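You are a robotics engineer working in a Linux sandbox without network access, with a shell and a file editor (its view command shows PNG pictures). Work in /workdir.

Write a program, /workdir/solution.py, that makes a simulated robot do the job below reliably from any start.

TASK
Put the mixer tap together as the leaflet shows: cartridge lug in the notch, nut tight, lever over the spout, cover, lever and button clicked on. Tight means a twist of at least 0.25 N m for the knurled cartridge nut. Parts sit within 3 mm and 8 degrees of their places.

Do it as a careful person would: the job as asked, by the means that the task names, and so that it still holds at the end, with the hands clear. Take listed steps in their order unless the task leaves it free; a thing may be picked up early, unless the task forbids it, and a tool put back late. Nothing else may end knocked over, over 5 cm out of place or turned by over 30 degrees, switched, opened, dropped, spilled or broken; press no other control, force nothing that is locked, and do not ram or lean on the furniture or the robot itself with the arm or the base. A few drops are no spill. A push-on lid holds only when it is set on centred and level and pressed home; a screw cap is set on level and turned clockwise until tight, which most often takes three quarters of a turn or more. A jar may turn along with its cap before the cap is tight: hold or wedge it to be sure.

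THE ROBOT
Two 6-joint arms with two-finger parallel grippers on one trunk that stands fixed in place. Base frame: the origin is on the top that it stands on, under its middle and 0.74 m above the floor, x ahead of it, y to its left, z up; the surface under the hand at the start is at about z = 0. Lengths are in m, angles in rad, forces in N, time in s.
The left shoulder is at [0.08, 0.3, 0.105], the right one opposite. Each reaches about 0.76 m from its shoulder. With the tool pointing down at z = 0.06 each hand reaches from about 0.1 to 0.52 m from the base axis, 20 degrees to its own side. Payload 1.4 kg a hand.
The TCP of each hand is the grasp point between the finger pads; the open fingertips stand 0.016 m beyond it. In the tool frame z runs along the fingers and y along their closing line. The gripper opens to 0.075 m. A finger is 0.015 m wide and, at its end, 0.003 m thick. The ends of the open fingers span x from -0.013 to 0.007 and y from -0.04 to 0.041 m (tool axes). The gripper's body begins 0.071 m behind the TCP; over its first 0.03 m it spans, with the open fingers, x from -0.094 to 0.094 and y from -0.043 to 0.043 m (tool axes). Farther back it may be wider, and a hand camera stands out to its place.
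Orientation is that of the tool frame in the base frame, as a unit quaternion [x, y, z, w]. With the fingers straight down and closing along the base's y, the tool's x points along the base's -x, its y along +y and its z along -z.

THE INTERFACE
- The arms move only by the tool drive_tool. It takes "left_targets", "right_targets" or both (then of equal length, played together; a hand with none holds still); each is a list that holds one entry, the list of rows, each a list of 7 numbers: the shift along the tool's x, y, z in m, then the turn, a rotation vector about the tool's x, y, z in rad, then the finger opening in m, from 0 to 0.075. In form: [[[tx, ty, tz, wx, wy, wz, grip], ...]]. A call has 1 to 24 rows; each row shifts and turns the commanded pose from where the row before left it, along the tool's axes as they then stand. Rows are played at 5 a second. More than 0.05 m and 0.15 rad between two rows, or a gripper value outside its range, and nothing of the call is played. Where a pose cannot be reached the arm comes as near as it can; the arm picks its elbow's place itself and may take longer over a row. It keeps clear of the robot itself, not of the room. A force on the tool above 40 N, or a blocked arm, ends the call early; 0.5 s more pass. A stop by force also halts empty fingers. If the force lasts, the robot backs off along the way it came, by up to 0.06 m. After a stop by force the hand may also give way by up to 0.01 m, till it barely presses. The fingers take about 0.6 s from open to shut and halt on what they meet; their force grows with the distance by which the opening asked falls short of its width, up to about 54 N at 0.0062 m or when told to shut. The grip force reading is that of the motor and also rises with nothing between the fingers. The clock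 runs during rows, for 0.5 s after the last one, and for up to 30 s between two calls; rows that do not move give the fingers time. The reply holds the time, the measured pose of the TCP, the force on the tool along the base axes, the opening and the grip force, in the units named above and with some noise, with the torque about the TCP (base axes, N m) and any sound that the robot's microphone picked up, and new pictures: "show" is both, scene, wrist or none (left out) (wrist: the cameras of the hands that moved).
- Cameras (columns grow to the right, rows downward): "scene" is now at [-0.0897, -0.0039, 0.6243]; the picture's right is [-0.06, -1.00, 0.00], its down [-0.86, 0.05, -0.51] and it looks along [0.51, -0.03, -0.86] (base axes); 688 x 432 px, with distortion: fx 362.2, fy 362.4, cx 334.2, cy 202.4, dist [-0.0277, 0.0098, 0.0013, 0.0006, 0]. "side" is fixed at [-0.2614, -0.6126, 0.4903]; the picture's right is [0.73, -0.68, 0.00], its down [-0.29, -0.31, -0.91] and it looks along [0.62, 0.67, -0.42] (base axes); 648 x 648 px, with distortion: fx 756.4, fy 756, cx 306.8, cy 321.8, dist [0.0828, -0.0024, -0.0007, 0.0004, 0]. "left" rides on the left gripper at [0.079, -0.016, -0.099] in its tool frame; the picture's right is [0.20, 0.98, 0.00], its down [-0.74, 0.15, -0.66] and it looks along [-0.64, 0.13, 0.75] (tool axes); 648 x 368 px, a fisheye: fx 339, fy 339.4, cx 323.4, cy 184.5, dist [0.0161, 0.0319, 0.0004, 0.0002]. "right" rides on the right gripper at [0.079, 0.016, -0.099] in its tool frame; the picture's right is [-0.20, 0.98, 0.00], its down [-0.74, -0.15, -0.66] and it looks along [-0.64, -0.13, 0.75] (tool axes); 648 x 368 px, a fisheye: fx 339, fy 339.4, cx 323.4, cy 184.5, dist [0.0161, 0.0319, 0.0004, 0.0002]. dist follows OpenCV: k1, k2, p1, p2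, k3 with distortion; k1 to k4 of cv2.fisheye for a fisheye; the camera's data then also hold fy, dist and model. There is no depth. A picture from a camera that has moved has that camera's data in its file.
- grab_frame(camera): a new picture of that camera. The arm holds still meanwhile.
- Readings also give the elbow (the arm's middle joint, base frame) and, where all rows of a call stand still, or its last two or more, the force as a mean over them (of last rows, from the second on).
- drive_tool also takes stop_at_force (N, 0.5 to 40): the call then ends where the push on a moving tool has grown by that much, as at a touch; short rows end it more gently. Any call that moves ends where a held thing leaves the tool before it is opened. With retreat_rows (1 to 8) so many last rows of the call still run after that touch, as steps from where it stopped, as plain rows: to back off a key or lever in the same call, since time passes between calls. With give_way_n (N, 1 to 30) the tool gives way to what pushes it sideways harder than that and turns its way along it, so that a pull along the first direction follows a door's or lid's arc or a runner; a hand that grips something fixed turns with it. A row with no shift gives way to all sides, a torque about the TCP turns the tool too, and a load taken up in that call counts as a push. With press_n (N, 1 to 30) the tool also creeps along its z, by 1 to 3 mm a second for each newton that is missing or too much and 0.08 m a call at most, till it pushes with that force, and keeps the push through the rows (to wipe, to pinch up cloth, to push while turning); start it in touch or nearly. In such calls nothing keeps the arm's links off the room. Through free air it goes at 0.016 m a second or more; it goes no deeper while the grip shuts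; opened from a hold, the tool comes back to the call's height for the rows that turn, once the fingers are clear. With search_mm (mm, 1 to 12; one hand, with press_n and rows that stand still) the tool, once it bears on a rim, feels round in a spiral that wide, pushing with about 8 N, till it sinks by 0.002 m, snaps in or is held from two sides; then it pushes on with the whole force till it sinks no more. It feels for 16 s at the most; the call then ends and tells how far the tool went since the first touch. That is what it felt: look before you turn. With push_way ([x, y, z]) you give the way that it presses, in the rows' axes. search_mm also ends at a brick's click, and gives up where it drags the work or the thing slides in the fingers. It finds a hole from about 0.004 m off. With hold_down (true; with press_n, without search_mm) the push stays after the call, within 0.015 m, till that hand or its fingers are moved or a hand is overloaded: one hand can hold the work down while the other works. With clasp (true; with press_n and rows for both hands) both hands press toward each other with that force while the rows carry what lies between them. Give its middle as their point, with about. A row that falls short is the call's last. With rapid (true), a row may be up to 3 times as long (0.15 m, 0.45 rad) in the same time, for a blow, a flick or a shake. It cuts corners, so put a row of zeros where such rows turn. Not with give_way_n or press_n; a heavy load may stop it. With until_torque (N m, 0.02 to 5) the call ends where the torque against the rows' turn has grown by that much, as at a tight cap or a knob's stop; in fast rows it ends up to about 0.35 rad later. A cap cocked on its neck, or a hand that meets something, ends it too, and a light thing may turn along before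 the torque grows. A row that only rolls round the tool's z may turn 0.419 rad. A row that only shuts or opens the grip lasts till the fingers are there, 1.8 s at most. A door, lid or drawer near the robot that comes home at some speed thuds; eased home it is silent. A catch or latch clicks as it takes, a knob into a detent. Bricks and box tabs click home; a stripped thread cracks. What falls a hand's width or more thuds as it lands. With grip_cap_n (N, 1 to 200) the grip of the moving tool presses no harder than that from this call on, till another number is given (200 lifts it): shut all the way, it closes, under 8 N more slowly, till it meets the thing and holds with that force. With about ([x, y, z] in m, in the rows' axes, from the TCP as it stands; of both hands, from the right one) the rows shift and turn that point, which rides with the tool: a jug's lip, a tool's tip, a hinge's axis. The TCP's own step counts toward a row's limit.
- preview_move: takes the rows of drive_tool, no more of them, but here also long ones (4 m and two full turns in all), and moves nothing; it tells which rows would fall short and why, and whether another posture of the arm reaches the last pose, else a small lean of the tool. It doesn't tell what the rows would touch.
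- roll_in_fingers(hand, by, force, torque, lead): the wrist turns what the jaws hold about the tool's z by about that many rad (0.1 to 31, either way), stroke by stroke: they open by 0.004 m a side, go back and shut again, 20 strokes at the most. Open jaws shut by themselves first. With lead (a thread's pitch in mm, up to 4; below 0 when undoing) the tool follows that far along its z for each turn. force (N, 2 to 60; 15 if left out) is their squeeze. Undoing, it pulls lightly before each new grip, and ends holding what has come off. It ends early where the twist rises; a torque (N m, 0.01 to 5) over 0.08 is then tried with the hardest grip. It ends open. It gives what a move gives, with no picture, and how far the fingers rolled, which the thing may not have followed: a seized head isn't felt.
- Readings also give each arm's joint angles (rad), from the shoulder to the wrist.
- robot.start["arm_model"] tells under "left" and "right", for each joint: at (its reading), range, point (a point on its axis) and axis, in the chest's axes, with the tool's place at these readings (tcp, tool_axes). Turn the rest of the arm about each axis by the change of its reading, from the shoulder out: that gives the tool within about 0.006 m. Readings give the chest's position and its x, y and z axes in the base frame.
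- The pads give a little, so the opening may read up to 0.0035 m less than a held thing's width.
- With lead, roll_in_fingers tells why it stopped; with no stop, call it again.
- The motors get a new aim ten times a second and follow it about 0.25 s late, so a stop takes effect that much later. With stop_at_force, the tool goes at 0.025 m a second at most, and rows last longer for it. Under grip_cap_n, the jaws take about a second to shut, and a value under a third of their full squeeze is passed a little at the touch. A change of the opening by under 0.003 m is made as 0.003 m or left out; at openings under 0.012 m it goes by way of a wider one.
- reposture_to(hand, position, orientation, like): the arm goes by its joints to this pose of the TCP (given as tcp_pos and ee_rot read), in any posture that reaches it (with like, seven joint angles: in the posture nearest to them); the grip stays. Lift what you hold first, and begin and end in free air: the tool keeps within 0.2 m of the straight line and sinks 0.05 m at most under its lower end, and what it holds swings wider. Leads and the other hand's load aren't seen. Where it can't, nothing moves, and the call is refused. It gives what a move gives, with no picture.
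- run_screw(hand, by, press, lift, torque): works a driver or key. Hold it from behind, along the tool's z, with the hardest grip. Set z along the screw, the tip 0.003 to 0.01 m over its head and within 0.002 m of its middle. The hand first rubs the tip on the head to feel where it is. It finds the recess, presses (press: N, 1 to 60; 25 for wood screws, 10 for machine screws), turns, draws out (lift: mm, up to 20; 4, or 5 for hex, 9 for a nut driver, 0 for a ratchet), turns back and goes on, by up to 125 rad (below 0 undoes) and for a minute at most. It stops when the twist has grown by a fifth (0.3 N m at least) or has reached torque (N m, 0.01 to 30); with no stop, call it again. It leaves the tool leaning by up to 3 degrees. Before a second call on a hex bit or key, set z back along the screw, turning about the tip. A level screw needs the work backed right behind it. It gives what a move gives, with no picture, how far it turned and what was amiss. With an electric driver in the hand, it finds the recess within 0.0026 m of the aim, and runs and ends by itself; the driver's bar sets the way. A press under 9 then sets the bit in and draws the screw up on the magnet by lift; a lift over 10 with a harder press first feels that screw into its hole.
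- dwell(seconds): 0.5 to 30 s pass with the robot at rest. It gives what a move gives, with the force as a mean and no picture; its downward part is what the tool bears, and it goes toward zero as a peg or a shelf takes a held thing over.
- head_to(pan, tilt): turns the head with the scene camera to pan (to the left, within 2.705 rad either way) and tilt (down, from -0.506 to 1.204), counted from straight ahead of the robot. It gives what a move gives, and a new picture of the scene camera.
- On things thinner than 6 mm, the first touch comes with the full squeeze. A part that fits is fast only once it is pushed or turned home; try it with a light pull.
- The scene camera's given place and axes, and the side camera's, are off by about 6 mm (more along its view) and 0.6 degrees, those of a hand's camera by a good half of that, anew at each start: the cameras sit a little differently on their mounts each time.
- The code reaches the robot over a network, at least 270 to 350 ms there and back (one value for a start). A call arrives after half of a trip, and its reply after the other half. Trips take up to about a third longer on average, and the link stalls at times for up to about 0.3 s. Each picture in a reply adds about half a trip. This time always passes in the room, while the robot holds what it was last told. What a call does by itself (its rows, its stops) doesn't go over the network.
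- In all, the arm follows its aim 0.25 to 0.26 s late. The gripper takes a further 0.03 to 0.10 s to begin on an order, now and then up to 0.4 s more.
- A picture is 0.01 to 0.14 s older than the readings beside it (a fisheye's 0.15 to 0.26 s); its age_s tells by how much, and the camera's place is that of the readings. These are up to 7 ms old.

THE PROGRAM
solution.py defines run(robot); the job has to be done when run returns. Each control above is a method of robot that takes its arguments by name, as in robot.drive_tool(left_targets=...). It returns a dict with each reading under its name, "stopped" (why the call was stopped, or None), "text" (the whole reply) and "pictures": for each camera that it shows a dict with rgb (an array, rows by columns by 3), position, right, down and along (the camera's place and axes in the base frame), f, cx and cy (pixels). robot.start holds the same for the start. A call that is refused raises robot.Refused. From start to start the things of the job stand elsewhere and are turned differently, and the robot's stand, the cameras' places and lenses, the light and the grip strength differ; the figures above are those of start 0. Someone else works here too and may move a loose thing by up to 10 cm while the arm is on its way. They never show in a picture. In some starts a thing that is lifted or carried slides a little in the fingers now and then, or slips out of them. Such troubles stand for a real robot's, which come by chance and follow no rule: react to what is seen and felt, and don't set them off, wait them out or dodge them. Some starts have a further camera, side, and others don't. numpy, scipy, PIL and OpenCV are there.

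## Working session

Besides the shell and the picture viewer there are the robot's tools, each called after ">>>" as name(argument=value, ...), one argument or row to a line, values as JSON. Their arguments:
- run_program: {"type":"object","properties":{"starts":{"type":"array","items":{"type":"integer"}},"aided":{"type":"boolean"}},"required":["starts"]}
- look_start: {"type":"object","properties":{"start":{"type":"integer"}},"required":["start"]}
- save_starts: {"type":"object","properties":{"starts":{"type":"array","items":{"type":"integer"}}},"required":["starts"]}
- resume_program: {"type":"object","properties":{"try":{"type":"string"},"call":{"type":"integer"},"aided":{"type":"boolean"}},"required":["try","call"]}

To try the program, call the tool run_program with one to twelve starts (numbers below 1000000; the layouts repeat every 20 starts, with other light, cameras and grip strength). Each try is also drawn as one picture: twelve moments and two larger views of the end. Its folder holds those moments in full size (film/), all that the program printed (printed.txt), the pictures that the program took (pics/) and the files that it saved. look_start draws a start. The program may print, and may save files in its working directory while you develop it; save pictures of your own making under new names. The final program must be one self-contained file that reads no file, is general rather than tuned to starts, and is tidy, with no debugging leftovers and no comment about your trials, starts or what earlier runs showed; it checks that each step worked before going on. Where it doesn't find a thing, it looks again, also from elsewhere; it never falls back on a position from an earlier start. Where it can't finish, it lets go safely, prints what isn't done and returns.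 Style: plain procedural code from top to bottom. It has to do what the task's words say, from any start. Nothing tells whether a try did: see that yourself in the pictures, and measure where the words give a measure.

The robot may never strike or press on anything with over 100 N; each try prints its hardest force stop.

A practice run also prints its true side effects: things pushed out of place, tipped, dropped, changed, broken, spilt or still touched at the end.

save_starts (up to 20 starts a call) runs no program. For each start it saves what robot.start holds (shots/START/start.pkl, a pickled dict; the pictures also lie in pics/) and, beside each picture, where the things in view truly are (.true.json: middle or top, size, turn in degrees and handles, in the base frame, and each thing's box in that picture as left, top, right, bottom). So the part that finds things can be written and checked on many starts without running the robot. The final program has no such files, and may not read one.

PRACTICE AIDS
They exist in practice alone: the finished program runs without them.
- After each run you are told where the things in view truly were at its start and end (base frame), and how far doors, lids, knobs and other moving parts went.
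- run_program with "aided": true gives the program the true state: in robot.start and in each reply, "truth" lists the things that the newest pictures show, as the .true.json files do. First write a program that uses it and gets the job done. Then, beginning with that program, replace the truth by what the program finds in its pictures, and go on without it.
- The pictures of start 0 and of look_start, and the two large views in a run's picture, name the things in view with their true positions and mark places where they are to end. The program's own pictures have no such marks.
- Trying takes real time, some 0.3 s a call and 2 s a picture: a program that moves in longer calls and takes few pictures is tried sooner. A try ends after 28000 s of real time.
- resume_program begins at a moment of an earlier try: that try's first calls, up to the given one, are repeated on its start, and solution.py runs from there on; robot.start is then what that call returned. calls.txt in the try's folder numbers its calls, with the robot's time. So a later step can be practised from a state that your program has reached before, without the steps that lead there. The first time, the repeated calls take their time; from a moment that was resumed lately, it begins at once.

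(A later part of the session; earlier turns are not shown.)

```bash
cd /workdir && cat src/a_frames.py src/b_shapes.py
```

```text
"""Puts the mixer tap together: seal, cartridge, nut, cover, lever, button and waste rod.

Edge models of the things are fitted to the pictures, and a Kalman filter keeps the poses of the things,
the cameras and the hands in agreement. Poses are 4 x 4 frames in metres; shapes are written in millimetres.
"""
import cv2
import numpy as np
from scipy.spatial import ConvexHull
from scipy.spatial.transform import Rotation

MM = 0.001
DEG = np.pi / 180
HANDS = ("left", "right")
RANDOM = np.random.default_rng(0)
NOW = {}  # the robot, its newest reply, and each hand's readings and aims
PARENT, LOCAL = {}, {}  # what each frame hangs on (None: the table), and its pose there


class Trouble(Exception):
    """A step did not work out."""


# ---------------------------------------------------------------- frames

def shift(x=0.0, y=0.0, z=0.0):
    T = np.eye(4)
    T[:3, 3] = x, y, z
    return T


def turn(axis, angle):
    i, j = (axis + 1) % 3, (axis + 2) % 3
    T = np.eye(4)
    T[i, i] = T[j, j] = np.cos(angle)
    T[j, i] = np.sin(angle)
    T[i, j] = -T[j, i]
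    return T


def nudge(d):
    """The frame of a shift d[:3] and a rotation vector d[3:]."""
    T = shift(*d[:3])
    T[:3, :3] = Rotation.from_rotvec(np.array(d[3:], float)).as_matrix()
    return T


def twist(T):
    return np.r_[T[:3, 3], Rotation.from_matrix(T[:3, :3]).as_rotvec()]


def inv(T):
    out = np.eye(4)
    out[:3, :3] = T[:3, :3].T
    out[:3, 3] = -T[:3, 3] @ T[:3, :3]
    return out


def put(T, points):
    return points @ T[:3, :3].T + T[:3, 3]


def adjoint(T):
    """Carries a small motion from the axes of T to the axes that T is given in."""
    A = np.zeros((6, 6))
    A[:3, :3] = A[3:, 3:] = T[:3, :3]
    A[:3, 3:] = np.cross(T[:3, 3], T[:3, :3].T).T
    return A


def heading(T):
    return np.arctan2(T[1, 0], T[0, 0])


def tilt(T):
    return np.arccos(min(T[2, 2], 1.0))


def wrap(angle):
    return (angle + np.pi) % (2 * np.pi) - np.pi


def upright(x, y, z, yaw=0.0):
    return shift(x, y, z) @ turn(2, yaw)


def between(A, B, part):
    return A @ nudge(twist(inv(A) @ B) * part)


# ---------------------------------------------------------------- arms

SHOULDER = {"left": shift(0.06, 0.3, 0.105), "right": shift(0.06, -0.3, 0.105)}  # as the readings have them
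JOINTS = (((0, 0, 0), 2, 0), ((0.02, 0, 0), 1, 0), ((0, 0, 0.264), 1, -90), ((0.245, 0, 0.06), 1, -90),
          ((0, 0, -0.0741), 0, 0), ((0, 0, 0), 2, 0))  # place on the link before, axis, angle at a reading of 0
DOWN = turn(1, np.pi)
TOOL = DOWN @ shift(0.0439, 0, 0.1663)
LOWEST = np.array([-2.5, -1.536, 0.035, -1.536, -1.536, -2.059])
HIGHEST = np.array([2.5, 2.059, 3.054, 1.536, 1.536, 2.059])


def links(hand, q):
    """The frames of the six links and of the tool."""
    T, out = LOCAL[hand + " shoulder"], []
    for (place, axis, zero), angle in zip(JOINTS, q):
        T = T @ shift(*place) @ turn(axis, angle + zero * DEG)
        out.append(T)
    return out + [T @ TOOL]


def tool_at(hand, q):
    return links(hand, q)[6]


def jacobian(hand, q):
    """The motion of the tool for each joint, in the base's axes and about its origin."""
    frames = links(hand, q)
    axes = np.array([T[:3, joint[1]] for T, joint in zip(frames, JOINTS)])
    return np.vstack([np.cross([T[:3, 3] for T in frames[:6]], axes).T, axes.T])


def point_jacobian(hand, q):
    """The motion of the TCP for each joint."""
    return (adjoint(shift(*-tool_at(hand, q)[:3, 3])) @ jacobian(hand, q))[:3]


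def read_pose(hand, q):
    """The tool pose that the robot reports at these joint readings."""
    return SHOULDER[hand] @ inv(LOCAL[hand + " shoulder"]) @ tool_at(hand, q)


def joints_for(hand, T):
    """The joint angles of a tool pose, elbow up; NaN where it is out of reach."""
    wrist = inv(LOCAL[hand + " shoulder"]) @ T @ inv(TOOL)
    x, y, z = wrist[:3, 3]
    swing = np.arctan2(y, x)
    R = turn(2, -swing) @ wrist
    pitch = np.arctan2(R[0, 2], R[2, 2])
    u, v = np.hypot(x, y) - 0.02 + 0.0741 * np.sin(pitch), z + 0.0741 * np.cos(pitch)
    span, upper, fore = np.hypot(u, v), 0.264, np.hypot(0.245, 0.06)
    if not 0.05 < span < upper + fore:
        return np.full(6, np.nan)
    shoulder = np.arctan2(u, v) - np.arccos((upper ** 2 + span ** 2 - fore ** 2) / (2 * upper * span))
    elbow = np.arccos((span ** 2 - upper ** 2 - fore ** 2) / (2 * upper * fore)) + np.arctan2(0.06, 0.245)
    return np.array([swing, shoulder, elbow, pitch + np.pi - shoulder - elbow,
                     -np.arcsin(np.clip(R[1, 2], -1, 1)), np.arctan2(R[1, 0], R[1, 1])])


def joint_room(q):
    return -1.0 if np.isnan(q[0]) else min((q - LOWEST).min(), (HIGHEST - q).min())


# ---------------------------------------------------------------- shapes
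# An edge point is a row: place, tangent, outward normal, facing (1: counts only on the near side, -1: only on
# the far side) and tint (the colour in which the inside exceeds the outside).

PLAIN, DARK, GREEN, GREY = (0, 0, 0), (-0.2, -0.2, -0.2), (-1, 1, 0), (-0.7, 0, 0.7)


def edge_rows(points, tangent, outward, facing, tint):
    rest = [np.broadcast_to(part, (len(points), np.shape(part)[-1])) for part in (tangent, outward, [facing], tint)]
    return np.hstack([points * MM] + rest)


def ring(radius, z, facing=0, tint=PLAIN, x=0.0, arc=(0, 360)):
    count = max(int((8 + 1.3 * radius) * (arc[1] - arc[0]) / 360), 3)
    a = (arc[0] + (arc[1] - arc[0]) * (np.arange(count) + 0.5) / count) * DEG
    outward = np.c_[np.cos(a), np.sin(a), 0 * a]
    return edge_rows(outward * radius + [x, 0, z], np.c_[-np.sin(a), np.cos(a), 0 * a], outward, facing, tint)


def bar(a, b, outward=(0, 0, 0), facing=0, tint=PLAIN, spacing=4.0):
    a, b = np.array(a, float), np.array(b, float)
    length = np.linalg.norm(b - a)
    count = max(int(length / spacing), 2)
    return edge_rows(a + np.outer((np.arange(count) + 0.5) / count, b - a), (b - a) / length, outward, facing, tint)


def oblong(x0, x1, y, z, cut, facing, tint=PLAIN, spacing=8.0):
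    return np.vstack([bar((x0 + cut, s * y, z), (x1 - cut, s * y, z), (0, s, 0), facing, tint, spacing) for s in (-1, 1)]
                     + [bar((x, cut - y, z), (x, y - cut, z), (s, 0, 0), facing, tint, spacing)
                        for s, x in ((-1, x0), (1, x1))])


def block(corners):
    return np.unique(ConvexHull(np.array(corners, float) * MM).equations.round(7), axis=0)


def box(x0, x1, y, z0, z1):
    return block([(x, s * y, z) for x in (x0, x1) for s in (-1, 1) for z in (z0, z1)])


def shape(edges=(), walls=(), tubes=(), blocks=()):
    """Walls (x, radius, z0, z1) give outlines; tubes (x, inner, outer, z0, z1) and blocks hide things and are solid."""
    return {"edges": np.vstack([np.zeros((0, 13)), *edges]), "walls": walls, "tubes": np.array(tubes) * MM,
            "blocks": blocks}


def finger_shape(opening):
    edges, blocks = [], []
    for s in (-1, 1):
        outer = [(x, s * (opening / MM / 2 + y), z) for x, y, z in ((6.6, 2.2, 14), (7, 6.8, -12.9), (7.3, 21.7, -49.7))]
        inner = [(x, s * (opening / MM / 2 + y), z) for x, y, z in ((-4.8, -0.5, 13), (-16.6, -0.5, 0), (-55.4, 2.1, -43))]
        edges += [bar(outer[0], outer[1], (0, s, 0), 0, DARK, 2.2), bar(outer[1], outer[2], (0, s, 0), 0, DARK, 2.4)]
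        if opening > 0.045:
            edges += [bar(inner[1], inner[2], (0, -s, 0), 1, DARK), bar(inner[0], inner[1], (0, -s, 0), 1, DARK)]
        levels = [[(x, s * (opening / MM / 2 + y), z) for x in (far, 8) for y in (-1, thick)]
                  for far, thick, z in ((-6, 3.5, 15.5), (-19, 6, 0), (-31, 8, -13), (-64, 24, -50), (-94, 26, -56), (-94, 26, -75))]
        blocks += [block(sum(levels[a:b], [])) for a, b in ((0, 3), (2, 4), (3, 6))]
    return shape(edges, blocks=blocks + [box(-94, 20, 50, -190, -68)])


TRAY = shape([oblong(-138.6, 138.6, 92.7, 11, 18, -1, GREEN), oblong(-138.6, 138.6, 93.6, 0, 18, 1, GREEN)],
             blocks=[box(-139, 139, 94, 0, 5)])
TRAY_FLOOR, SLAB_TOP = 5 * MM, 20.6 * MM
SHAPES = {
    "left tray": TRAY,
    "right tray": TRAY,
    "tap": shape(
        [oblong(-64.7, 74.3, 79.5, 20.6, 4, -1, GREY), oblong(-64.7, 74.3, 79.5, 0, 4, 1, GREY),
         oblong(-64.7, 74.3, 79.5, 20.6, 4, 1), ring(18.9, 112, arc=(-160, 160)), ring(21, 112, arc=(-160, 160)),
         ring(28.6, 100, -1), ring(28.6, 99.7, 1), ring(27, 28.5), ring(5.1, 72, x=-44), ring(6.5, 72, -1, x=-44),
         bar((110.6, -10, 83), (110.6, 10, 83))] + [bar((30, s * 14.2, 74.2), (107, s * 14.2, 83)) for s in (-1, 1)],
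        [(0, 21, 102, 111), (0, 24.9, 28, 92), (-44, 6.5, 40, 72)],
        [(0, 18.9, 21, 90, 112), (0, 18.9, 28.6, 96, 100), (0, 18.9, 24.9, 0, 100), (-44, 5, 6.5, 20, 72)],
        [box(-64.7, 74.3, 79.5, 0, 20.6), box(-44, -20, 3, 45, 70),
         block([(x, s * 14.2, z - d) for x, z in ((20, 74), (111, 83)) for s in (-1, 1) for d in (0, 22)])]),
    "seal": shape([ring(16.8, 12, -1), ring(6.5, 12), ring(16.8, 0, 1)], [(0, 16.8, 2, 10)], [(0, 6.5, 16.8, 0, 12)]),
    "cartridge": shape(
        [ring(17.6, 0, 1), ring(17.6, 11.5, 1), ring(17.6, 26.7), ring(12.2, 41.1), oblong(-4.2, 4.2, 4.2, 58, 1, -1),
         oblong(-4.2, 4.2, 4.2, 41.1, 1, 1), bar((-20.3, -2, 9.4), (-20.3, 2, 9.4)), bar((-17.6, -2, 23.7), (-17.6, 2, 23.7))]
        + [bar((a * 4.2, b * 4.2, 43), (a * 4.2, b * 4.2, 56), spacing=3) for a in (-1, 1) for b in (-1, 1)]
        + [bar((-20.3, b * 3.3, 10.5), (-20.3, b * 3.3, 22.5), spacing=3) for b in (-1, 1)],
        [(0, 17.6, 2, 26), (0, 12.2, 29, 41)], [(0, 0, 17.6, 0, 26.7), (0, 0, 12.2, 0, 41.1)],
        [box(-4.2, 4.2, 4.2, 40, 58), box(-20.3, 0, 3.3, 9.4, 23.7)]),
    "nut": shape([ring(24.9, 23.7, -1), ring(12.6, 24.2), ring(25, 0, 1)], [(0, 25, 2, 21)], [(0, 12.6, 25, 0, 24)]),
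    "cover": shape([ring(28.6, 0, 1), ring(28.6, 28.7), ring(26.2, 33.3), ring(13.3, 37)], [(0, 28.6, 2, 26)],
                   [(0, 13.3, 28.6, 0, 28.7), (0, 13.3, 26.2, 0, 33.3), (0, 13.3, 15, 0, 37)]),
    "lever": shape(
        [ring(21, 0, 1), ring(21, 21.7, arc=(35, 325)), ring(18, 24.7), ring(3.9, 31), bar((85.7, -7, 21.3), (85.7, 7, 21.3))]
        + [bar((22, s * 9.7, 21.3), (81, s * 9.7, 21.3)) for s in (-1, 1)]
        + [bar((22, s * 9.7, 16.2), (81, s * 9.7, 16.2), (0, s, 0), 1) for s in (-1, 1)],
        [(0, 21, 2, 19), (0, 3.9, 26, 30)], [(0, 0, 21, 0, 21.7), (0, 0, 18, 0, 24.7), (0, 0, 3.9, 0, 31)],
        [box(0, 85.7, 9.7, 16.2, 21.3)]),
    "button": shape([ring(9.3, 0, 1), ring(9.3, 9.6), ring(7.8, 11), ring(4.1, 11)], [(0, 9.3, 1, 8)],
                    [(0, 0, 9.3, 0, 9.6), (0, 0, 7.8, 0, 11)]),
    "rod": shape([ring(4.9, 96), ring(6.7, 79.8, 1)], [(0, 2.4, 1, 78), (0, 6.7, 81, 93)],
                 [(0, 0, 6.7, 79.8, 96), (0, 0, 2.4, 0, 90)]),
    "rod stand": shape([ring(7.2, 34.4), ring(7.2, 0, 1)], [(0, 7.2, 2, 33)], [(0, 0, 7.2, 0, 34.4)]),
}
PARTS = ("seal", "cartridge", "nut", "cover", "lever", "button", "rod")
KEYED = ("cartridge", "lever")
TRAYS = ("left tray", "right tray")
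THINGS = (*TRAYS, "tap", *PARTS)
CHROME = (0.09, -0.14)
#       radius and height of a ring on the part, its colour (logarithms of red and blue over green), the leeway
PAINT = {"seal": (11.5, 12, (-0.35, 0.37), 0.36), "cartridge": (9, 41.1, (0.03, -0.1), 0.28),
         "nut": (19, 24, (0.31, -0.85), 0.4), "cover": (20, 35, CHROME, 0.23), "lever": (11, 24.7, CHROME, 0.23),
         "button": (6, 11, (0.55, 0.05), 0.4), "rod": (3, 93, CHROME, 0.28)}


def outline(model, eye):
    """The edge points that can show from a viewpoint in the shape's axes."""
    rows = [model["edges"]]
    for x, radius, z0, z1 in model["walls"]:
        dx, dy = eye[0] / MM - x, eye[1] / MM
        for s in (-1, 1):
            a = np.arctan2(dy, dx) + s * np.arccos(radius / max(np.hypot(dx, dy), radius))
            out = np.array([np.cos(a), np.sin(a), 0])
            rows.append(bar(out * radius + [x, 0, z0], out * radius + [x, 0, z1], out, spacing=3.0))
    rows = np.vstack(rows)
    return rows[rows[:, 9] * np.sum(rows[:, 6:9] * (eye - rows[:, :3]), 1) >= 0]


def hidden(model, points, eye, skin=0.6 * MM):
    """Which points the shape hides from the eye, all in the shape's axes."""
    way = eye - points + 1e-12
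    out = np.zeros(len(points), bool)
    for x, inner, outer, z0, z1 in model["tubes"]:
        low, high = np.sort((np.array([[z0 + skin], [z1 - skin]]) - points[:, 2]) / way[:, 2], 0)
        flat, speed = points[:, :2] - [x, 0], np.sum(way[:, :2] ** 2, 1)
        nearest = -np.sum(flat * way[:, :2], 1) / speed
        miss = np.sum(flat ** 2, 1) - speed * nearest ** 2
        half = np.sqrt(np.maximum((outer - skin) ** 2 - miss, 0) / speed)
        enter, leave = np.maximum(np.maximum(low, nearest - half), 0), np.minimum(np.minimum(high, nearest + half), 1)
        bore = np.sqrt(np.maximum((inner + skin) ** 2 - miss, 0) / speed) if inner else -1
        out |= (leave > enter) & ((enter < nearest - bore) | (leave > nearest + bore))
    for planes in model["blocks"]:
        speed = way @ planes[:, :3].T
        cross = -(points @ planes[:, :3].T + planes[:, 3] + skin) / speed
        out |= np.where(speed > 0, cross, 1).min(1).clip(max=1) > np.where(speed < 0, cross, 0).max(1).clip(min=0)
    return out


def distance(model, points):
    """About how far the points, in the shape's axes, lie outside it."""
    out = np.full(len(points), 1.0)
    for x, _, outer, z0, z1 in model["tubes"]:
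        side, end = np.hypot(points[:, 0] - x, points[:, 1]) - outer, np.maximum(z0 - points[:, 2], points[:, 2] - z1)
        out = np.minimum(out, np.hypot(side.clip(min=0), end.clip(min=0)) + np.maximum(side, end).clip(max=0))
    for planes in model["blocks"]:
        out = np.minimum(out, (points @ planes[:, :3].T + planes[:, 3]).max(1))
    return out
```

```bash
cd /workdir && cat src/c_filter.py
```

```text
# ---------------------------------------------------------------- what is believed about the poses
# Each frame has six slots in one covariance. A hand's slots are joint errors: a fixed zero error, and a play
# that changes as the arm moves. The joints also yield to the arm's weight, and the first one has backlash.

FRAMES = [hand + kind for hand in HANDS for kind in ("", " zero", " shoulder", " camera", " fingers")]
FRAMES += ["scene camera", *SHAPES]
SLOTS = {name: slice(6 * i, 6 * i + 6) for i, name in enumerate(FRAMES)}
COVARIANCE = np.zeros((6 * len(FRAMES), 6 * len(FRAMES)))
JOINT_ERROR = {hand + kind: np.zeros(6) for hand in HANDS for kind in ("", " zero")}
ZERO_ERROR = np.array([0.5, 0.5, 0.7, 3.5, 1.4, 2.2]) * DEG
PLAY = np.array([0.09, 0.12, 0.07, 0.12, 0.08, 0.08]) * DEG
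YIELD = np.array([0, 1.0, 0, 2.8, 3.2, 0]) * DEG  # for each metre that the TCP stands out from the joint
BACKLASH = 0.13 * DEG
NOWHERE = shift(z=10)  # the pose of a thing that has not been found
LAST_SEEN = {}


def spread(across, up, lean, yaw):
    """A covariance from standard deviations in millimetres and degrees."""
    return np.diag(np.array([across * MM, across * MM, up * MM, lean * DEG, lean * DEG, yaw * DEG]) ** 2)


def joint_error(hand):
    return JOINT_ERROR[hand] + JOINT_ERROR[hand + " zero"]


def yielding(hand, q):
    return -YIELD * point_jacobian(hand, q)[2]


def true_joints(hand):
    return NOW[hand + " joints"] + NOW[hand + " yield"] + NOW[hand + " slack"] * np.eye(6)[0] + joint_error(hand)


def pose(name):
    if name is None:
        return np.eye(4)
    return tool_at(name, true_joints(name)) if name in HANDS else pose(PARENT[name]) @ LOCAL[name]


def relative(name, other):
    return inv(pose(other)) @ pose(name)


def leverage(name):
    """How the errors in all slots move a frame, in the base's axes."""
    G = np.zeros((6, len(COVARIANCE)))
    while name is not None and name not in HANDS:
        G[:, SLOTS[name]] = adjoint(pose(name))
        name = PARENT[name]
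    if name is not None:
        G[:, SLOTS[name]] = G[:, SLOTS[name + " zero"]] = jacobian(name, true_joints(name))
        G[:, SLOTS[name + " shoulder"]] = adjoint(LOCAL[name + " shoulder"])
    return G


def relative_leverage(name, other):
    return adjoint(inv(pose(name))) @ (leverage(name) - leverage(other))


def doubt(name, other):
    """The covariance of a frame's pose against another's, in its own axes."""
    G = relative_leverage(name, other)
    return G @ COVARIANCE @ G.T


def believe(name, parent, local, covariance):
    """Starts the belief about a frame afresh."""
    PARENT[name], LOCAL[name] = parent, local
    COVARIANCE[SLOTS[name]] = COVARIANCE[:, SLOTS[name]] = 0
    loosen(name, covariance)


def loosen(name, covariance):
    COVARIANCE[SLOTS[name], SLOTS[name]] += covariance


def missing(name):
    return pose(name)[2, 3] > 1


def lose(name):
    """Gives up the belief about a thing, but for the place near which to seek it."""
    LAST_SEEN[name] = pose(name)[:2, 3]
    believe(name, None, NOWHERE, 0)


def remember():
    return dict(PARENT), dict(LOCAL), COVARIANCE.copy()


def recall(beliefs):
    PARENT.update(beliefs[0])
    LOCAL.update(beliefs[1])
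    COVARIANCE[:] = beliefs[2]


def rehang(name, parent):
    """Hangs a frame on another parent, just where it is."""
    change = np.eye(len(COVARIANCE))
    change[SLOTS[name]] = relative_leverage(name, parent)
    COVARIANCE[:] = change @ COVARIANCE @ change.T
    PARENT[name], LOCAL[name] = parent, relative(name, parent)


def learn(G, prior, found, information):
    """Takes in that a pose with this leverage and prior covariance was found this far from the belief."""
    gain = np.linalg.solve(prior, G @ COVARIANCE).T
    step = gain @ found
    COVARIANCE[:] -= gain @ (prior - np.linalg.inv(np.linalg.inv(prior) + information)) @ gain.T
    COVARIANCE[:] = (COVARIANCE + COVARIANCE.T) / 2
    for name in LOCAL:
        LOCAL[name] = LOCAL[name] @ nudge(step[SLOTS[name]])
    for name in JOINT_ERROR:
        JOINT_ERROR[name] += step[SLOTS[name]]


def take_reply(reply):
    """Notes the readings of a reply; the farther an arm has gone, the less is known of its play."""
    NOW["reply"] = reply
    for hand, side in zip(HANDS, (-1, 1)):
        a = reply[hand + "_joint angles"]
        q = np.array([side * a[0], a[1], a[3], a[4], side * (np.pi / 2 - a[5]), -side * a[6]])
        q += np.linalg.lstsq(np.vstack([point_jacobian(hand, q), 0.3 * np.eye(6)]),
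                             np.r_[reply[hand + "_tcp_pos"] - read_pose(hand, q)[:3, 3], np.zeros(6)], rcond=None)[0]
        moved = q - NOW.get(hand + " joints", q)
        NOW[hand + " slack"] = np.clip(NOW.get(hand + " slack", 0) - moved[0], -BACKLASH, BACKLASH)
        NOW[hand + " yield"] = yielding(hand, q + joint_error(hand))
        keep = np.exp(-np.abs(moved).max() / 0.6 - 0.2 * np.minimum(np.abs(moved) / (0.4 * DEG), 1))
        JOINT_ERROR[hand] *= keep
        COVARIANCE[SLOTS[hand]] *= keep[:, None]
        COVARIANCE[:, SLOTS[hand]] *= keep
        loosen(hand, np.diag((1 - keep ** 2) * PLAY ** 2))
        NOW[hand + " joints"], NOW[hand + " opening"] = q, reply[hand + "_gripper_width"]
        SHAPES[hand + " fingers"] = finger_shape(NOW[hand + " opening"])


def camera_frame(picture):
    u, _, v = np.linalg.svd(np.c_[picture["right"], picture["down"], picture["along"]])
    T = shift(*picture["position"])
    T[:3, :3] = u @ v
    return T


def place_scene_camera(picture):
    believe("scene camera", None, camera_frame(picture), spread(5, 8, 0.6, 0.6))


def begin(robot):
    """Sets up the beliefs about the robot. At the start the errors in the joints turn the tool but hardly shift it."""
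    NOW["robot"] = robot
    pictures = robot.start["pictures"]
    place_scene_camera(pictures["scene"])
    for name in (*THINGS, "rod stand"):
        believe(name, None, NOWHERE, 0)
    for hand in HANDS:
        believe(hand + " shoulder", None, SHOULDER[hand] @ shift(z=-0.0055) @ turn(1, -1.16 * DEG), spread(1.2, 1.2, 0.2, 0.2))
    take_reply(robot.start)
    for hand in HANDS:
        q, effect = NOW[hand + " joints"], np.zeros((len(COVARIANCE), 6))
        effect[SLOTS[hand + " zero"]] = np.diag(ZERO_ERROR)
        effect[SLOTS[hand + " shoulder"]][:3] = -point_jacobian(hand, q) * ZERO_ERROR
        COVARIANCE[:] += effect @ effect.T
        loosen(hand, np.diag(PLAY ** 2))
        believe(hand + " camera", hand, inv(read_pose(hand, q)) @ camera_frame(pictures[hand]), spread(2.5, 6, 0.3, 0.3))
        believe(hand + " fingers", hand, np.eye(4), spread(0, 0, 0, 0))
        NOW[hand + " aim"], NOW[hand + " grip"], NOW[hand + " views"] = q, NOW[hand + " opening"], [q]
```

```bash
cd /workdir && cat src/d_vision.py
```

```text
# ---------------------------------------------------------------- fitting the shapes to pictures

FOUND = 0.55  # the share of its edges that a thing has to show


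def project(picture, points):
    """Pixels of points given in the camera's axes."""
    k = picture["dist"]
    x, y, z = np.moveaxis(points, -1, 0)
    r = np.hypot(x, y) + 1e-9
    if picture["model"] == "fisheye":
        t = np.minimum(np.arctan2(r, z), 1.6)
        t2 = t * t
        scale = t * (1 + t2 * (k[0] + t2 * (k[1] + t2 * (k[2] + t2 * k[3])))) / r
        u, v = x * scale, y * scale
    else:
        x, y = x / np.maximum(z, r / 2), y / np.maximum(z, r / 2)
        r2 = x * x + y * y
        scale = 1 + r2 * (k[0] + r2 * (k[1] + r2 * k[4]))
        u = x * scale + 2 * k[2] * x * y + k[3] * (r2 + 2 * x * x)
        v = y * scale + 2 * k[3] * x * y + k[2] * (r2 + 2 * y * y)
    return np.stack([u * picture["f"] + picture["cx"], v * picture["fy"] + picture["cy"]], -1)


def inside(picture, pixels, border=4):
    height, width = picture["rgb"].shape[:2]
    return np.all((pixels > border) & (pixels < [width - 1 - border, height - 1 - border]), -1)


def colours(picture, pixels, blur):
    if blur not in picture:
        picture[blur] = cv2.GaussianBlur(picture["rgb"].astype(np.float32), (0, 0), blur)
    return cv2.remap(picture[blur], pixels.astype(np.float32), None, cv2.INTER_LINEAR, borderMode=cv2.BORDER_REPLICATE)


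def unhidden(camera, name, points):
    """Which of these points, in the base frame, no other thing and no arm hides from the camera."""
    eye = pose(camera)[:3, 3]
    clear = np.ones(len(points), bool)
    for other in SHAPES:
        if other != name and other not in TRAYS and not missing(other):
            T = inv(pose(other))
            clear &= ~hidden(SHAPES[other], put(T, points), put(T, eye), -0.5 * MM)
    for hand in HANDS:
        if camera != hand + " camera":
            balls = arm_balls(hand, true_joints(hand), 0)[:ARM_BALLS]
            way, to = eye - points, balls[:, None, :3] - points
            along = (np.sum(to * way, 2) / np.sum(way * way, 1)).clip(0, 1)
            clear &= np.all(np.linalg.norm(to - along[..., None] * way, axis=2) > balls[:, 3:], 0)
    return clear


def visible_edges(picture, camera, name, seen):
    """The edge points of a shape that show if it has the pose `seen` in the camera's axes."""
    eye = inv(seen)[:3, 3]
    rows = outline(SHAPES[name], eye)
    rows = rows[inside(picture, project(picture, put(seen, rows[:, :3])))]
    if "fingers" not in name:
        rows = rows[~hidden(SHAPES[name], rows[:, :3], eye)]
    return rows[unhidden(camera, name, put(pose(camera) @ seen, rows[:, :3]))]


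def edge_pixels(picture, views, d):
    """For views (pose, edge points) moved by d: the pixels, their outward normals, how they move with d, and tints."""
    out = []
    for i, (seen, rows) in enumerate(views):
        seen = seen @ nudge(d[6 * i:6 * i + 6])
        pixels = project(picture, put(seen, rows[:, :3]))
        step = np.stack([project(picture, put(seen, rows[:, :3] + 1e-5 * e)) - pixels for e in np.eye(3)], 2) / 1e-5
        normals = np.einsum("nij,nj->ni", step, rows[:, 3:6])[:, ::-1] * [1, -1]
        normals /= np.linalg.norm(normals, axis=1, keepdims=True) + 1e-9
        normals *= np.where(np.einsum("ni,nij,nj->n", normals, step, rows[:, 6:9]) < 0, -1, 1)[:, None]
        slope = np.zeros((len(rows), 2, len(d)))
        slope[..., 6 * i:6 * i + 6] = np.concatenate([step, np.cross(rows[:, None, :3], step)], 2)
        out.append((pixels, normals, slope, rows[:, 10:]))
    return [np.concatenate(parts) for parts in zip(*out)]


def tint_agrees(inner, outer, tint):
    change = np.sum(np.log((inner + 12) / (outer + 12)) * tint, -1)
    return np.where(tint.any(-1), (change / 0.12).clip(0, 1), 1)


def edge_strength(picture, pixels, normals, tint, width):
    """How well the picture shows an edge at these pixels, give or take the width."""
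    inner, outer = (colours(picture, pixels + s * width * normals, width / 2) for s in (-1, 1))
    contrast = np.sum((inner - outer) ** 2, -1) / ((inner + outer).mean(-1) / 2 + 40) ** 2
    return contrast / (contrast + 0.06) * tint_agrees(inner, outer, tint)


def probe(picture, pixels, normals, tint, reach):
    """The edges that the picture shows along each normal: their offsets and their strengths."""
    steps = np.arange(-reach - 3, reach + 3.1, 0.5)
    lines = pixels[:, None] + steps[:, None] * normals[:, None]
    profile = sum(colours(picture, lines + t * (normals[:, ::-1] * [1, -1])[:, None], 0.7) for t in (-1.2, 0, 1.2)) / 3
    slope = np.linalg.norm(profile[:, 2:] - profile[:, :-2], axis=2)
    a, b, c = slope[:, 4:-6], slope[:, 5:-5], slope[:, 6:-4]
    contrast = (b / (profile[:, 6:-6].mean(2) + 40)) ** 2
    strength = np.where((b > a) & (b >= c), contrast / (contrast + 0.01), 0)
    offsets = steps[6:-6] + 0.25 * np.clip((c - a) / (2 * b - a - c + 1e-6), -1, 1)
    return offsets, strength * tint_agrees(profile[:, 1:-11], profile[:, 11:-1], tint[:, None])


def refine(picture, views, prior, d, widths):
    """Moves views onto the nearest edges. Gives a score, the move, the edges' information and which were found."""
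    stiffness = np.linalg.inv(prior)
    pixels, normals, slope, tint = edge_pixels(picture, views, d)
    offsets, strength = probe(picture, pixels, normals, tint, int(2 * widths[0] + 2))
    J, step = np.einsum("ni,nij->nj", normals, slope), np.zeros(len(d))
    for width in np.repeat(widths, 3):
        near = strength * np.exp(-0.5 * ((offsets - (J @ step)[:, None]) / width) ** 2)
        total = near.sum(1) + 1e-12
        weight = total / (total + 0.15) / (2 * width ** 2)
        information = J.T @ (J * weight[:, None])
        step = np.linalg.solve(information + stiffness, J.T @ (weight * np.sum(near * offsets, 1) / total) - stiffness @ d)
    d = d + step
    return np.log1p(total / 0.15).sum() - 0.7 * d @ stiffness @ d, d, information, total / (total + 0.15)


def likely_moves(picture, views, prior, count=6):
    """Draws moves of the views from their prior and keeps those that best meet the picture's edges."""
    found = edge_pixels(picture, views, np.zeros(len(prior)))
    pixels, normals, slope, tint = (part[::len(part) // 160 + 1] for part in found)
    root = np.linalg.cholesky(prior)
    _, sizes, ways = np.linalg.svd((slope @ root).reshape(-1, len(prior)) / np.sqrt(len(pixels)), full_matrices=False)
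    root, sizes = root @ ways[sizes > 0.2].T, sizes[sizes > 0.2]
    slope = (slope @ root).reshape(2 * len(pixels), -1).T
    draws, reach = np.zeros((1, len(sizes))), 1.6 * sizes.max(initial=0)
    while reach > 1.2:
        width = float(np.clip(np.round(reach / 3), 2, 5))
        scatter = np.minimum(reach / sizes, 1.6) * RANDOM.uniform(0.5, 1.2, (1000, 1))
        draws = np.vstack([draws, draws[np.arange(1000) % len(draws)] + RANDOM.normal(0, scatter)])
        moved = pixels + (draws @ slope).reshape(len(draws), -1, 2)
        score = edge_strength(picture, moved, normals, tint, width).sum(1) - 1.5 * np.linalg.norm(draws, axis=1)
        kept = []
        for i in np.argsort(-score)[:150]:
            if len(kept) < 20 and np.all(np.linalg.norm((draws[kept] - draws[i]) * sizes, axis=1) > width):
                kept.append(i)
        draws, reach = draws[kept], min(reach / 2, 5.0)
    return [np.zeros(len(prior))] + list(draws[:count] @ root.T)


def match(picture, camera, names):
    """Fits things to a picture together. Gives how well each of their edge points was found, and what that teaches."""
    views = {name: (relative(name, camera), visible_edges(picture, camera, name, relative(name, camera)))
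             for name in names if not missing(name)}
    names = [name for name in views if len(views[name][1]) >= 12]
    if not names:
        return {}, None
    views = [views[name] for name in names]
    G = np.vstack([relative_leverage(name, camera) for name in names])
    prior = G @ COVARIANCE @ G.T + np.kron(np.eye(len(names)), spread(0.2, 0.2, 0.15, 0.15))
    tries = [refine(picture, views, prior, d, (2.0, 1.3)) for d in likely_moves(picture, views, prior)]
    d = max(tries, key=lambda result: result[0])[1]
    for widths in ((1.3, 1.0), (0.8,)):
        views = [(seen, visible_edges(picture, camera, name, seen @ nudge(move)))
                 for name, (seen, _), move in zip(names, views, d.reshape(-1, 6))]
        if not any(len(rows) for _, rows in views):
            return {}, None
        _, d, information, found = refine(picture, views, prior, d, widths)
    return dict(zip(names, np.split(found, np.cumsum([len(rows) for _, rows in views])))), (G, prior, d, information)


def share(found):
    return np.sum(found) / (len(found) + 1)


def fit(picture, camera, names):
    """Learns from those of the things that show where they are believed to be. Gives the edge points found of each."""
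    found, lesson = match(picture, camera, names)
    worst = min(found, key=lambda name: share(found[name]), default=None)
    if worst and share(found[worst]) < FOUND:
        return {**found, **fit(picture, camera, [name for name in found if name != worst])}
    if lesson:
        learn(*lesson)
    return found


# ---------------------------------------------------------------- searching

def floor_at(places):
    """The height of the table, tray or slab under each of these places."""
    height = np.zeros(len(places))
    for name, top in zip((*TRAYS, "tap"), (TRAY_FLOOR, TRAY_FLOOR, SLAB_TOP)):
        planes, local = SHAPES[name]["blocks"][0], put(inv(pose(name)), places[:, :3] * [1, 1, 0] + [0, 0, 0.002])
        height[(local @ planes[:, :3].T + planes[:, 3]).max(1) < 0] = top
    return height


def showing(name, eye):
    rows = outline(SHAPES[name], eye)
    return rows[~hidden(SHAPES[name], rows[:, :3], eye)]


def place_scores(picture, camera, name, rest, places, count, width):
    """How well so many edge points meet the picture, for a thing that stands at each of the places (x, y, z, yaw)."""
    toward, into = pose(camera)[:3, 3] - places[:, :3], inv(pose(camera))
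    sides = np.round(wrap(np.arctan2(toward[:, 1], toward[:, 0]) - places[:, 3]) / 0.35)
    far, high = np.median(np.hypot(toward[:, 0], toward[:, 1])), np.median(toward[:, 2])
    scores = np.zeros(len(places))
    for side in np.unique(sides):
        rows = showing(name, put(inv(rest) @ turn(2, side * 0.35), np.array([far, 0, high])))
        rows = rows[np.linspace(0, len(rows) - 1, min(count, len(rows))).astype(int)]
        for batch in np.array_split(np.flatnonzero(sides == side), np.sum(sides == side) // 4000 + 1):
            frames = Rotation.from_euler("z", places[batch, 3:]).as_matrix().transpose(0, 2, 1)
            pixels, along, out = (project(picture, put(into, put(rest, rows[:, :3] + step) @ frames + places[batch, None, :3]))
                                  for step in (0, MM * rows[:, 3:6], MM * rows[:, 6:9]))
            normals = (along - pixels)[..., ::-1] * [1, -1]
            normals *= np.where(np.sum(normals * (out - pixels), 2, keepdims=True) < 0, -1, 1)
            normals /= np.linalg.norm(normals, axis=2, keepdims=True) + 1e-9
            scores[batch] = np.mean(edge_strength(picture, pixels, normals, rows[:, 10:], width) * inside(picture, pixels), 1)
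    return scores


def painted(picture, camera, name, rest, places):
    """Whether the picture shows a part's colour where the part would be, for each of the places."""
    radius, height, colour, leeway = PAINT[name]
    points = put(rest, ring(radius, height)[:, :3]) + places[:, None, :3]
    seen = np.log(colours(picture, project(picture, put(inv(pose(camera)), points)), 0.7) + 12)
    return np.linalg.norm(np.median(seen[..., ::2] - seen[..., 1:2], 1) - colour, axis=1) < leeway


def search_area(name):
    """The ranges of x and y in which a thing is sought: a tray on its side of the robot, the rest before the leaflet."""
    if name in TRAYS:
        return (0.12, 0.6), (0, 0.55) if name == "left tray" else (-0.55, 0)
    x, y = NOW["leaflet"]
    return (0.07, x), (y - 0.45, y + 0.45)


def candidates(picture, camera, name, rest):
    """The poses at which a thing, resting in this way, best meets the picture."""
    pitch, turns = (4 if name in PARTS else 12) * MM, name not in PARTS or name in KEYED
    places = np.stack(np.meshgrid(*(np.arange(*ends, pitch) for ends in search_area(name)), 0, 0), -1).reshape(-1, 4)
    places = places[inside(picture, project(picture, put(inv(pose(camera)), places[:, :3])))]
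    if name in PARTS and len(places):
        places[:, 2] = floor_at(places)
        places = places[painted(picture, camera, name, rest, places)]
        for other in ("tap", *PARTS):
            places = places[distance(SHAPES[other], put(inv(pose(other)), places[:, :3] + [0, 0, 0.008])) > 0.004]
        places = places[unhidden(camera, name, places[:, :3] + [0, 0, 0.012])]
    if not len(places):
        return []
    toward = pose(camera)[:2, 3] - places[:, :2]
    places[:, 3] = np.arctan2(toward[:, 1], toward[:, 0])
    places = np.vstack([places + [0, 0, 0, 0.35 * i] for i in range(18 if turns else 1)])
    size = picture["f"] * pitch / np.median(np.linalg.norm(places[:, :3] - pose(camera)[:3, 3], axis=1))
    for step, count, keep in ((1, 24, 150), (0.5, 60, 30), (0.25, 150, 5)):
        if step < 1:
            scatter = step * np.array([pitch, pitch, 0, 0.35 * turns])
            places = np.repeat(places, 30, 0) + RANDOM.normal(0, scatter, (30 * len(places), 4))
        scores = place_scores(picture, camera, name, rest, places, count, float(np.clip(np.round(0.7 * size * step), 2, 7)))
        kept = []
        for i in np.argsort(-scores)[:3000]:
            apart = np.c_[(places[kept, :2] - places[i, :2]) / pitch, wrap(places[kept, 3] - places[i, 3]) / 0.35]
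            if len(kept) < keep and np.all(np.linalg.norm(apart, axis=1) > 0.6 / step):
                kept.append(i)
        places = places[kept]
    return [upright(*place) @ rest for place in places]


def suppose(name, T, across):
    """Believes a thing to stand at a pose, the rod with its stand, or to perch on the tap. Gives what stands there."""
    if T[2, 3] > 1.5 * SLAB_TOP:
        believe(name, "tap", inv(pose("tap")) @ T, spread(2, 3, 7, 10))
        return [name]
    names = [name, "rod stand"] if name == "rod" else [name]
    for each in names:
        believe(each, None, T, spread(across, 0.3, 0.2, 6))
    return names


def search(picture, camera, name):
    """Seeks a missing thing all over a picture. In an unlikely place a part has to show more clearly to count."""
    def near_last_seen(T):
        return np.linalg.norm(T[:2, 3] - LAST_SEEN.get(name, np.inf)) < 0.12

    beliefs, best, poses = remember(), (0, None), candidates(picture, camera, name, np.eye(4))
    if name in PARTS and near_last_seen(pose("tap")):
        poses += [pose("tap") @ seat(name, height) for height in np.arange(SEAT[name], RIM[name] + 0.002, 0.005)]
    for T in poses:
        likely = name not in PARTS or near_last_seen(T) or floor_at(T[None, :3, 3])[0] == TRAY_FLOOR
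        names = suppose(name, T, 3)
        found = np.hstack([[], *match(picture, camera, names)[0].values()])
        whole = sum(len(showing(each, relative(camera, each)[:3, 3])) for each in names)
        worth = np.sum(found - 0.45) / whole - (0.16 if likely else 0.25)
        best = (worth, T) if worth > best[0] else best
        recall(beliefs)
    if best[1] is not None and share(fit(picture, camera, suppose(name, best[1], 40)).get(name, [])) < FOUND:
        recall(beliefs)


def track(picture, camera, name):
    """Fits a held part, which may have slid between the pads."""
    loosen(name, spread(0.2, 0.2, 0.3, 0.3))
    beliefs, firm = remember(), match(picture, camera, [name])[0].get(name, [])
    A = adjoint(inv(LOCAL[name]))
    loosen(name, A @ np.diag(np.array([5 * MM, 0.5 * MM, 5 * MM, 1 * DEG, 10 * DEG, 2 * DEG]) ** 2) @ A.T)
    if share(match(picture, camera, [name])[0].get(name, [])) < share(firm) + 0.04:
        recall(beliefs)
    return fit(picture, camera, [name])


def photograph(camera):
    return NOW["robot"].grab_frame(camera=camera)["pictures"][camera]


def look(camera, needed=None, picture=None):
    """Learns from all that a picture shows, notes what is gone from its place and seeks what is missing.

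    The thing that is needed has to show. Parts are too small for the scene camera to find.
    """
    picture, camera = picture or photograph(camera), camera + " camera"
    found = fit(picture, camera, [name for name in THINGS if PARENT[name] not in HANDS])
    for name in PARTS:
        if PARENT[name] in HANDS and camera == PARENT[name] + " camera":
            found.update(track(picture, camera, name))
    gone = []
    for name in THINGS:
        if PARENT[name] is None and not missing(name):
            edges = np.hstack([[], *(found[each] for each in found if name in (each, PARENT[each]))])
            in_view = len(edges) > 0.5 * len(showing(name, relative(camera, name)[:3, 3]))
            if share(edges) < (0.5 if name == needed else 0.35 * in_view):
                gone.append(name)
    for name in gone:
        lose(name)
    for name in filter(missing, TRAYS):
        search(picture, camera, name)
    if not any(map(missing, TRAYS)):
        NOW["leaflet"] = (pose(TRAYS[0]) + pose(TRAYS[1]))[:2, 3] / 2 + [0.147, 0]
    if "leaflet" in NOW and missing("tap"):
        search(picture, camera, "tap")
    if camera != "scene camera" and not missing("tap"):
        for name in filter(missing, PARTS):
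            search(picture, camera, name)
    if needed in gone:
        raise Trouble(f"the {needed} is not where it was")
    return found
```

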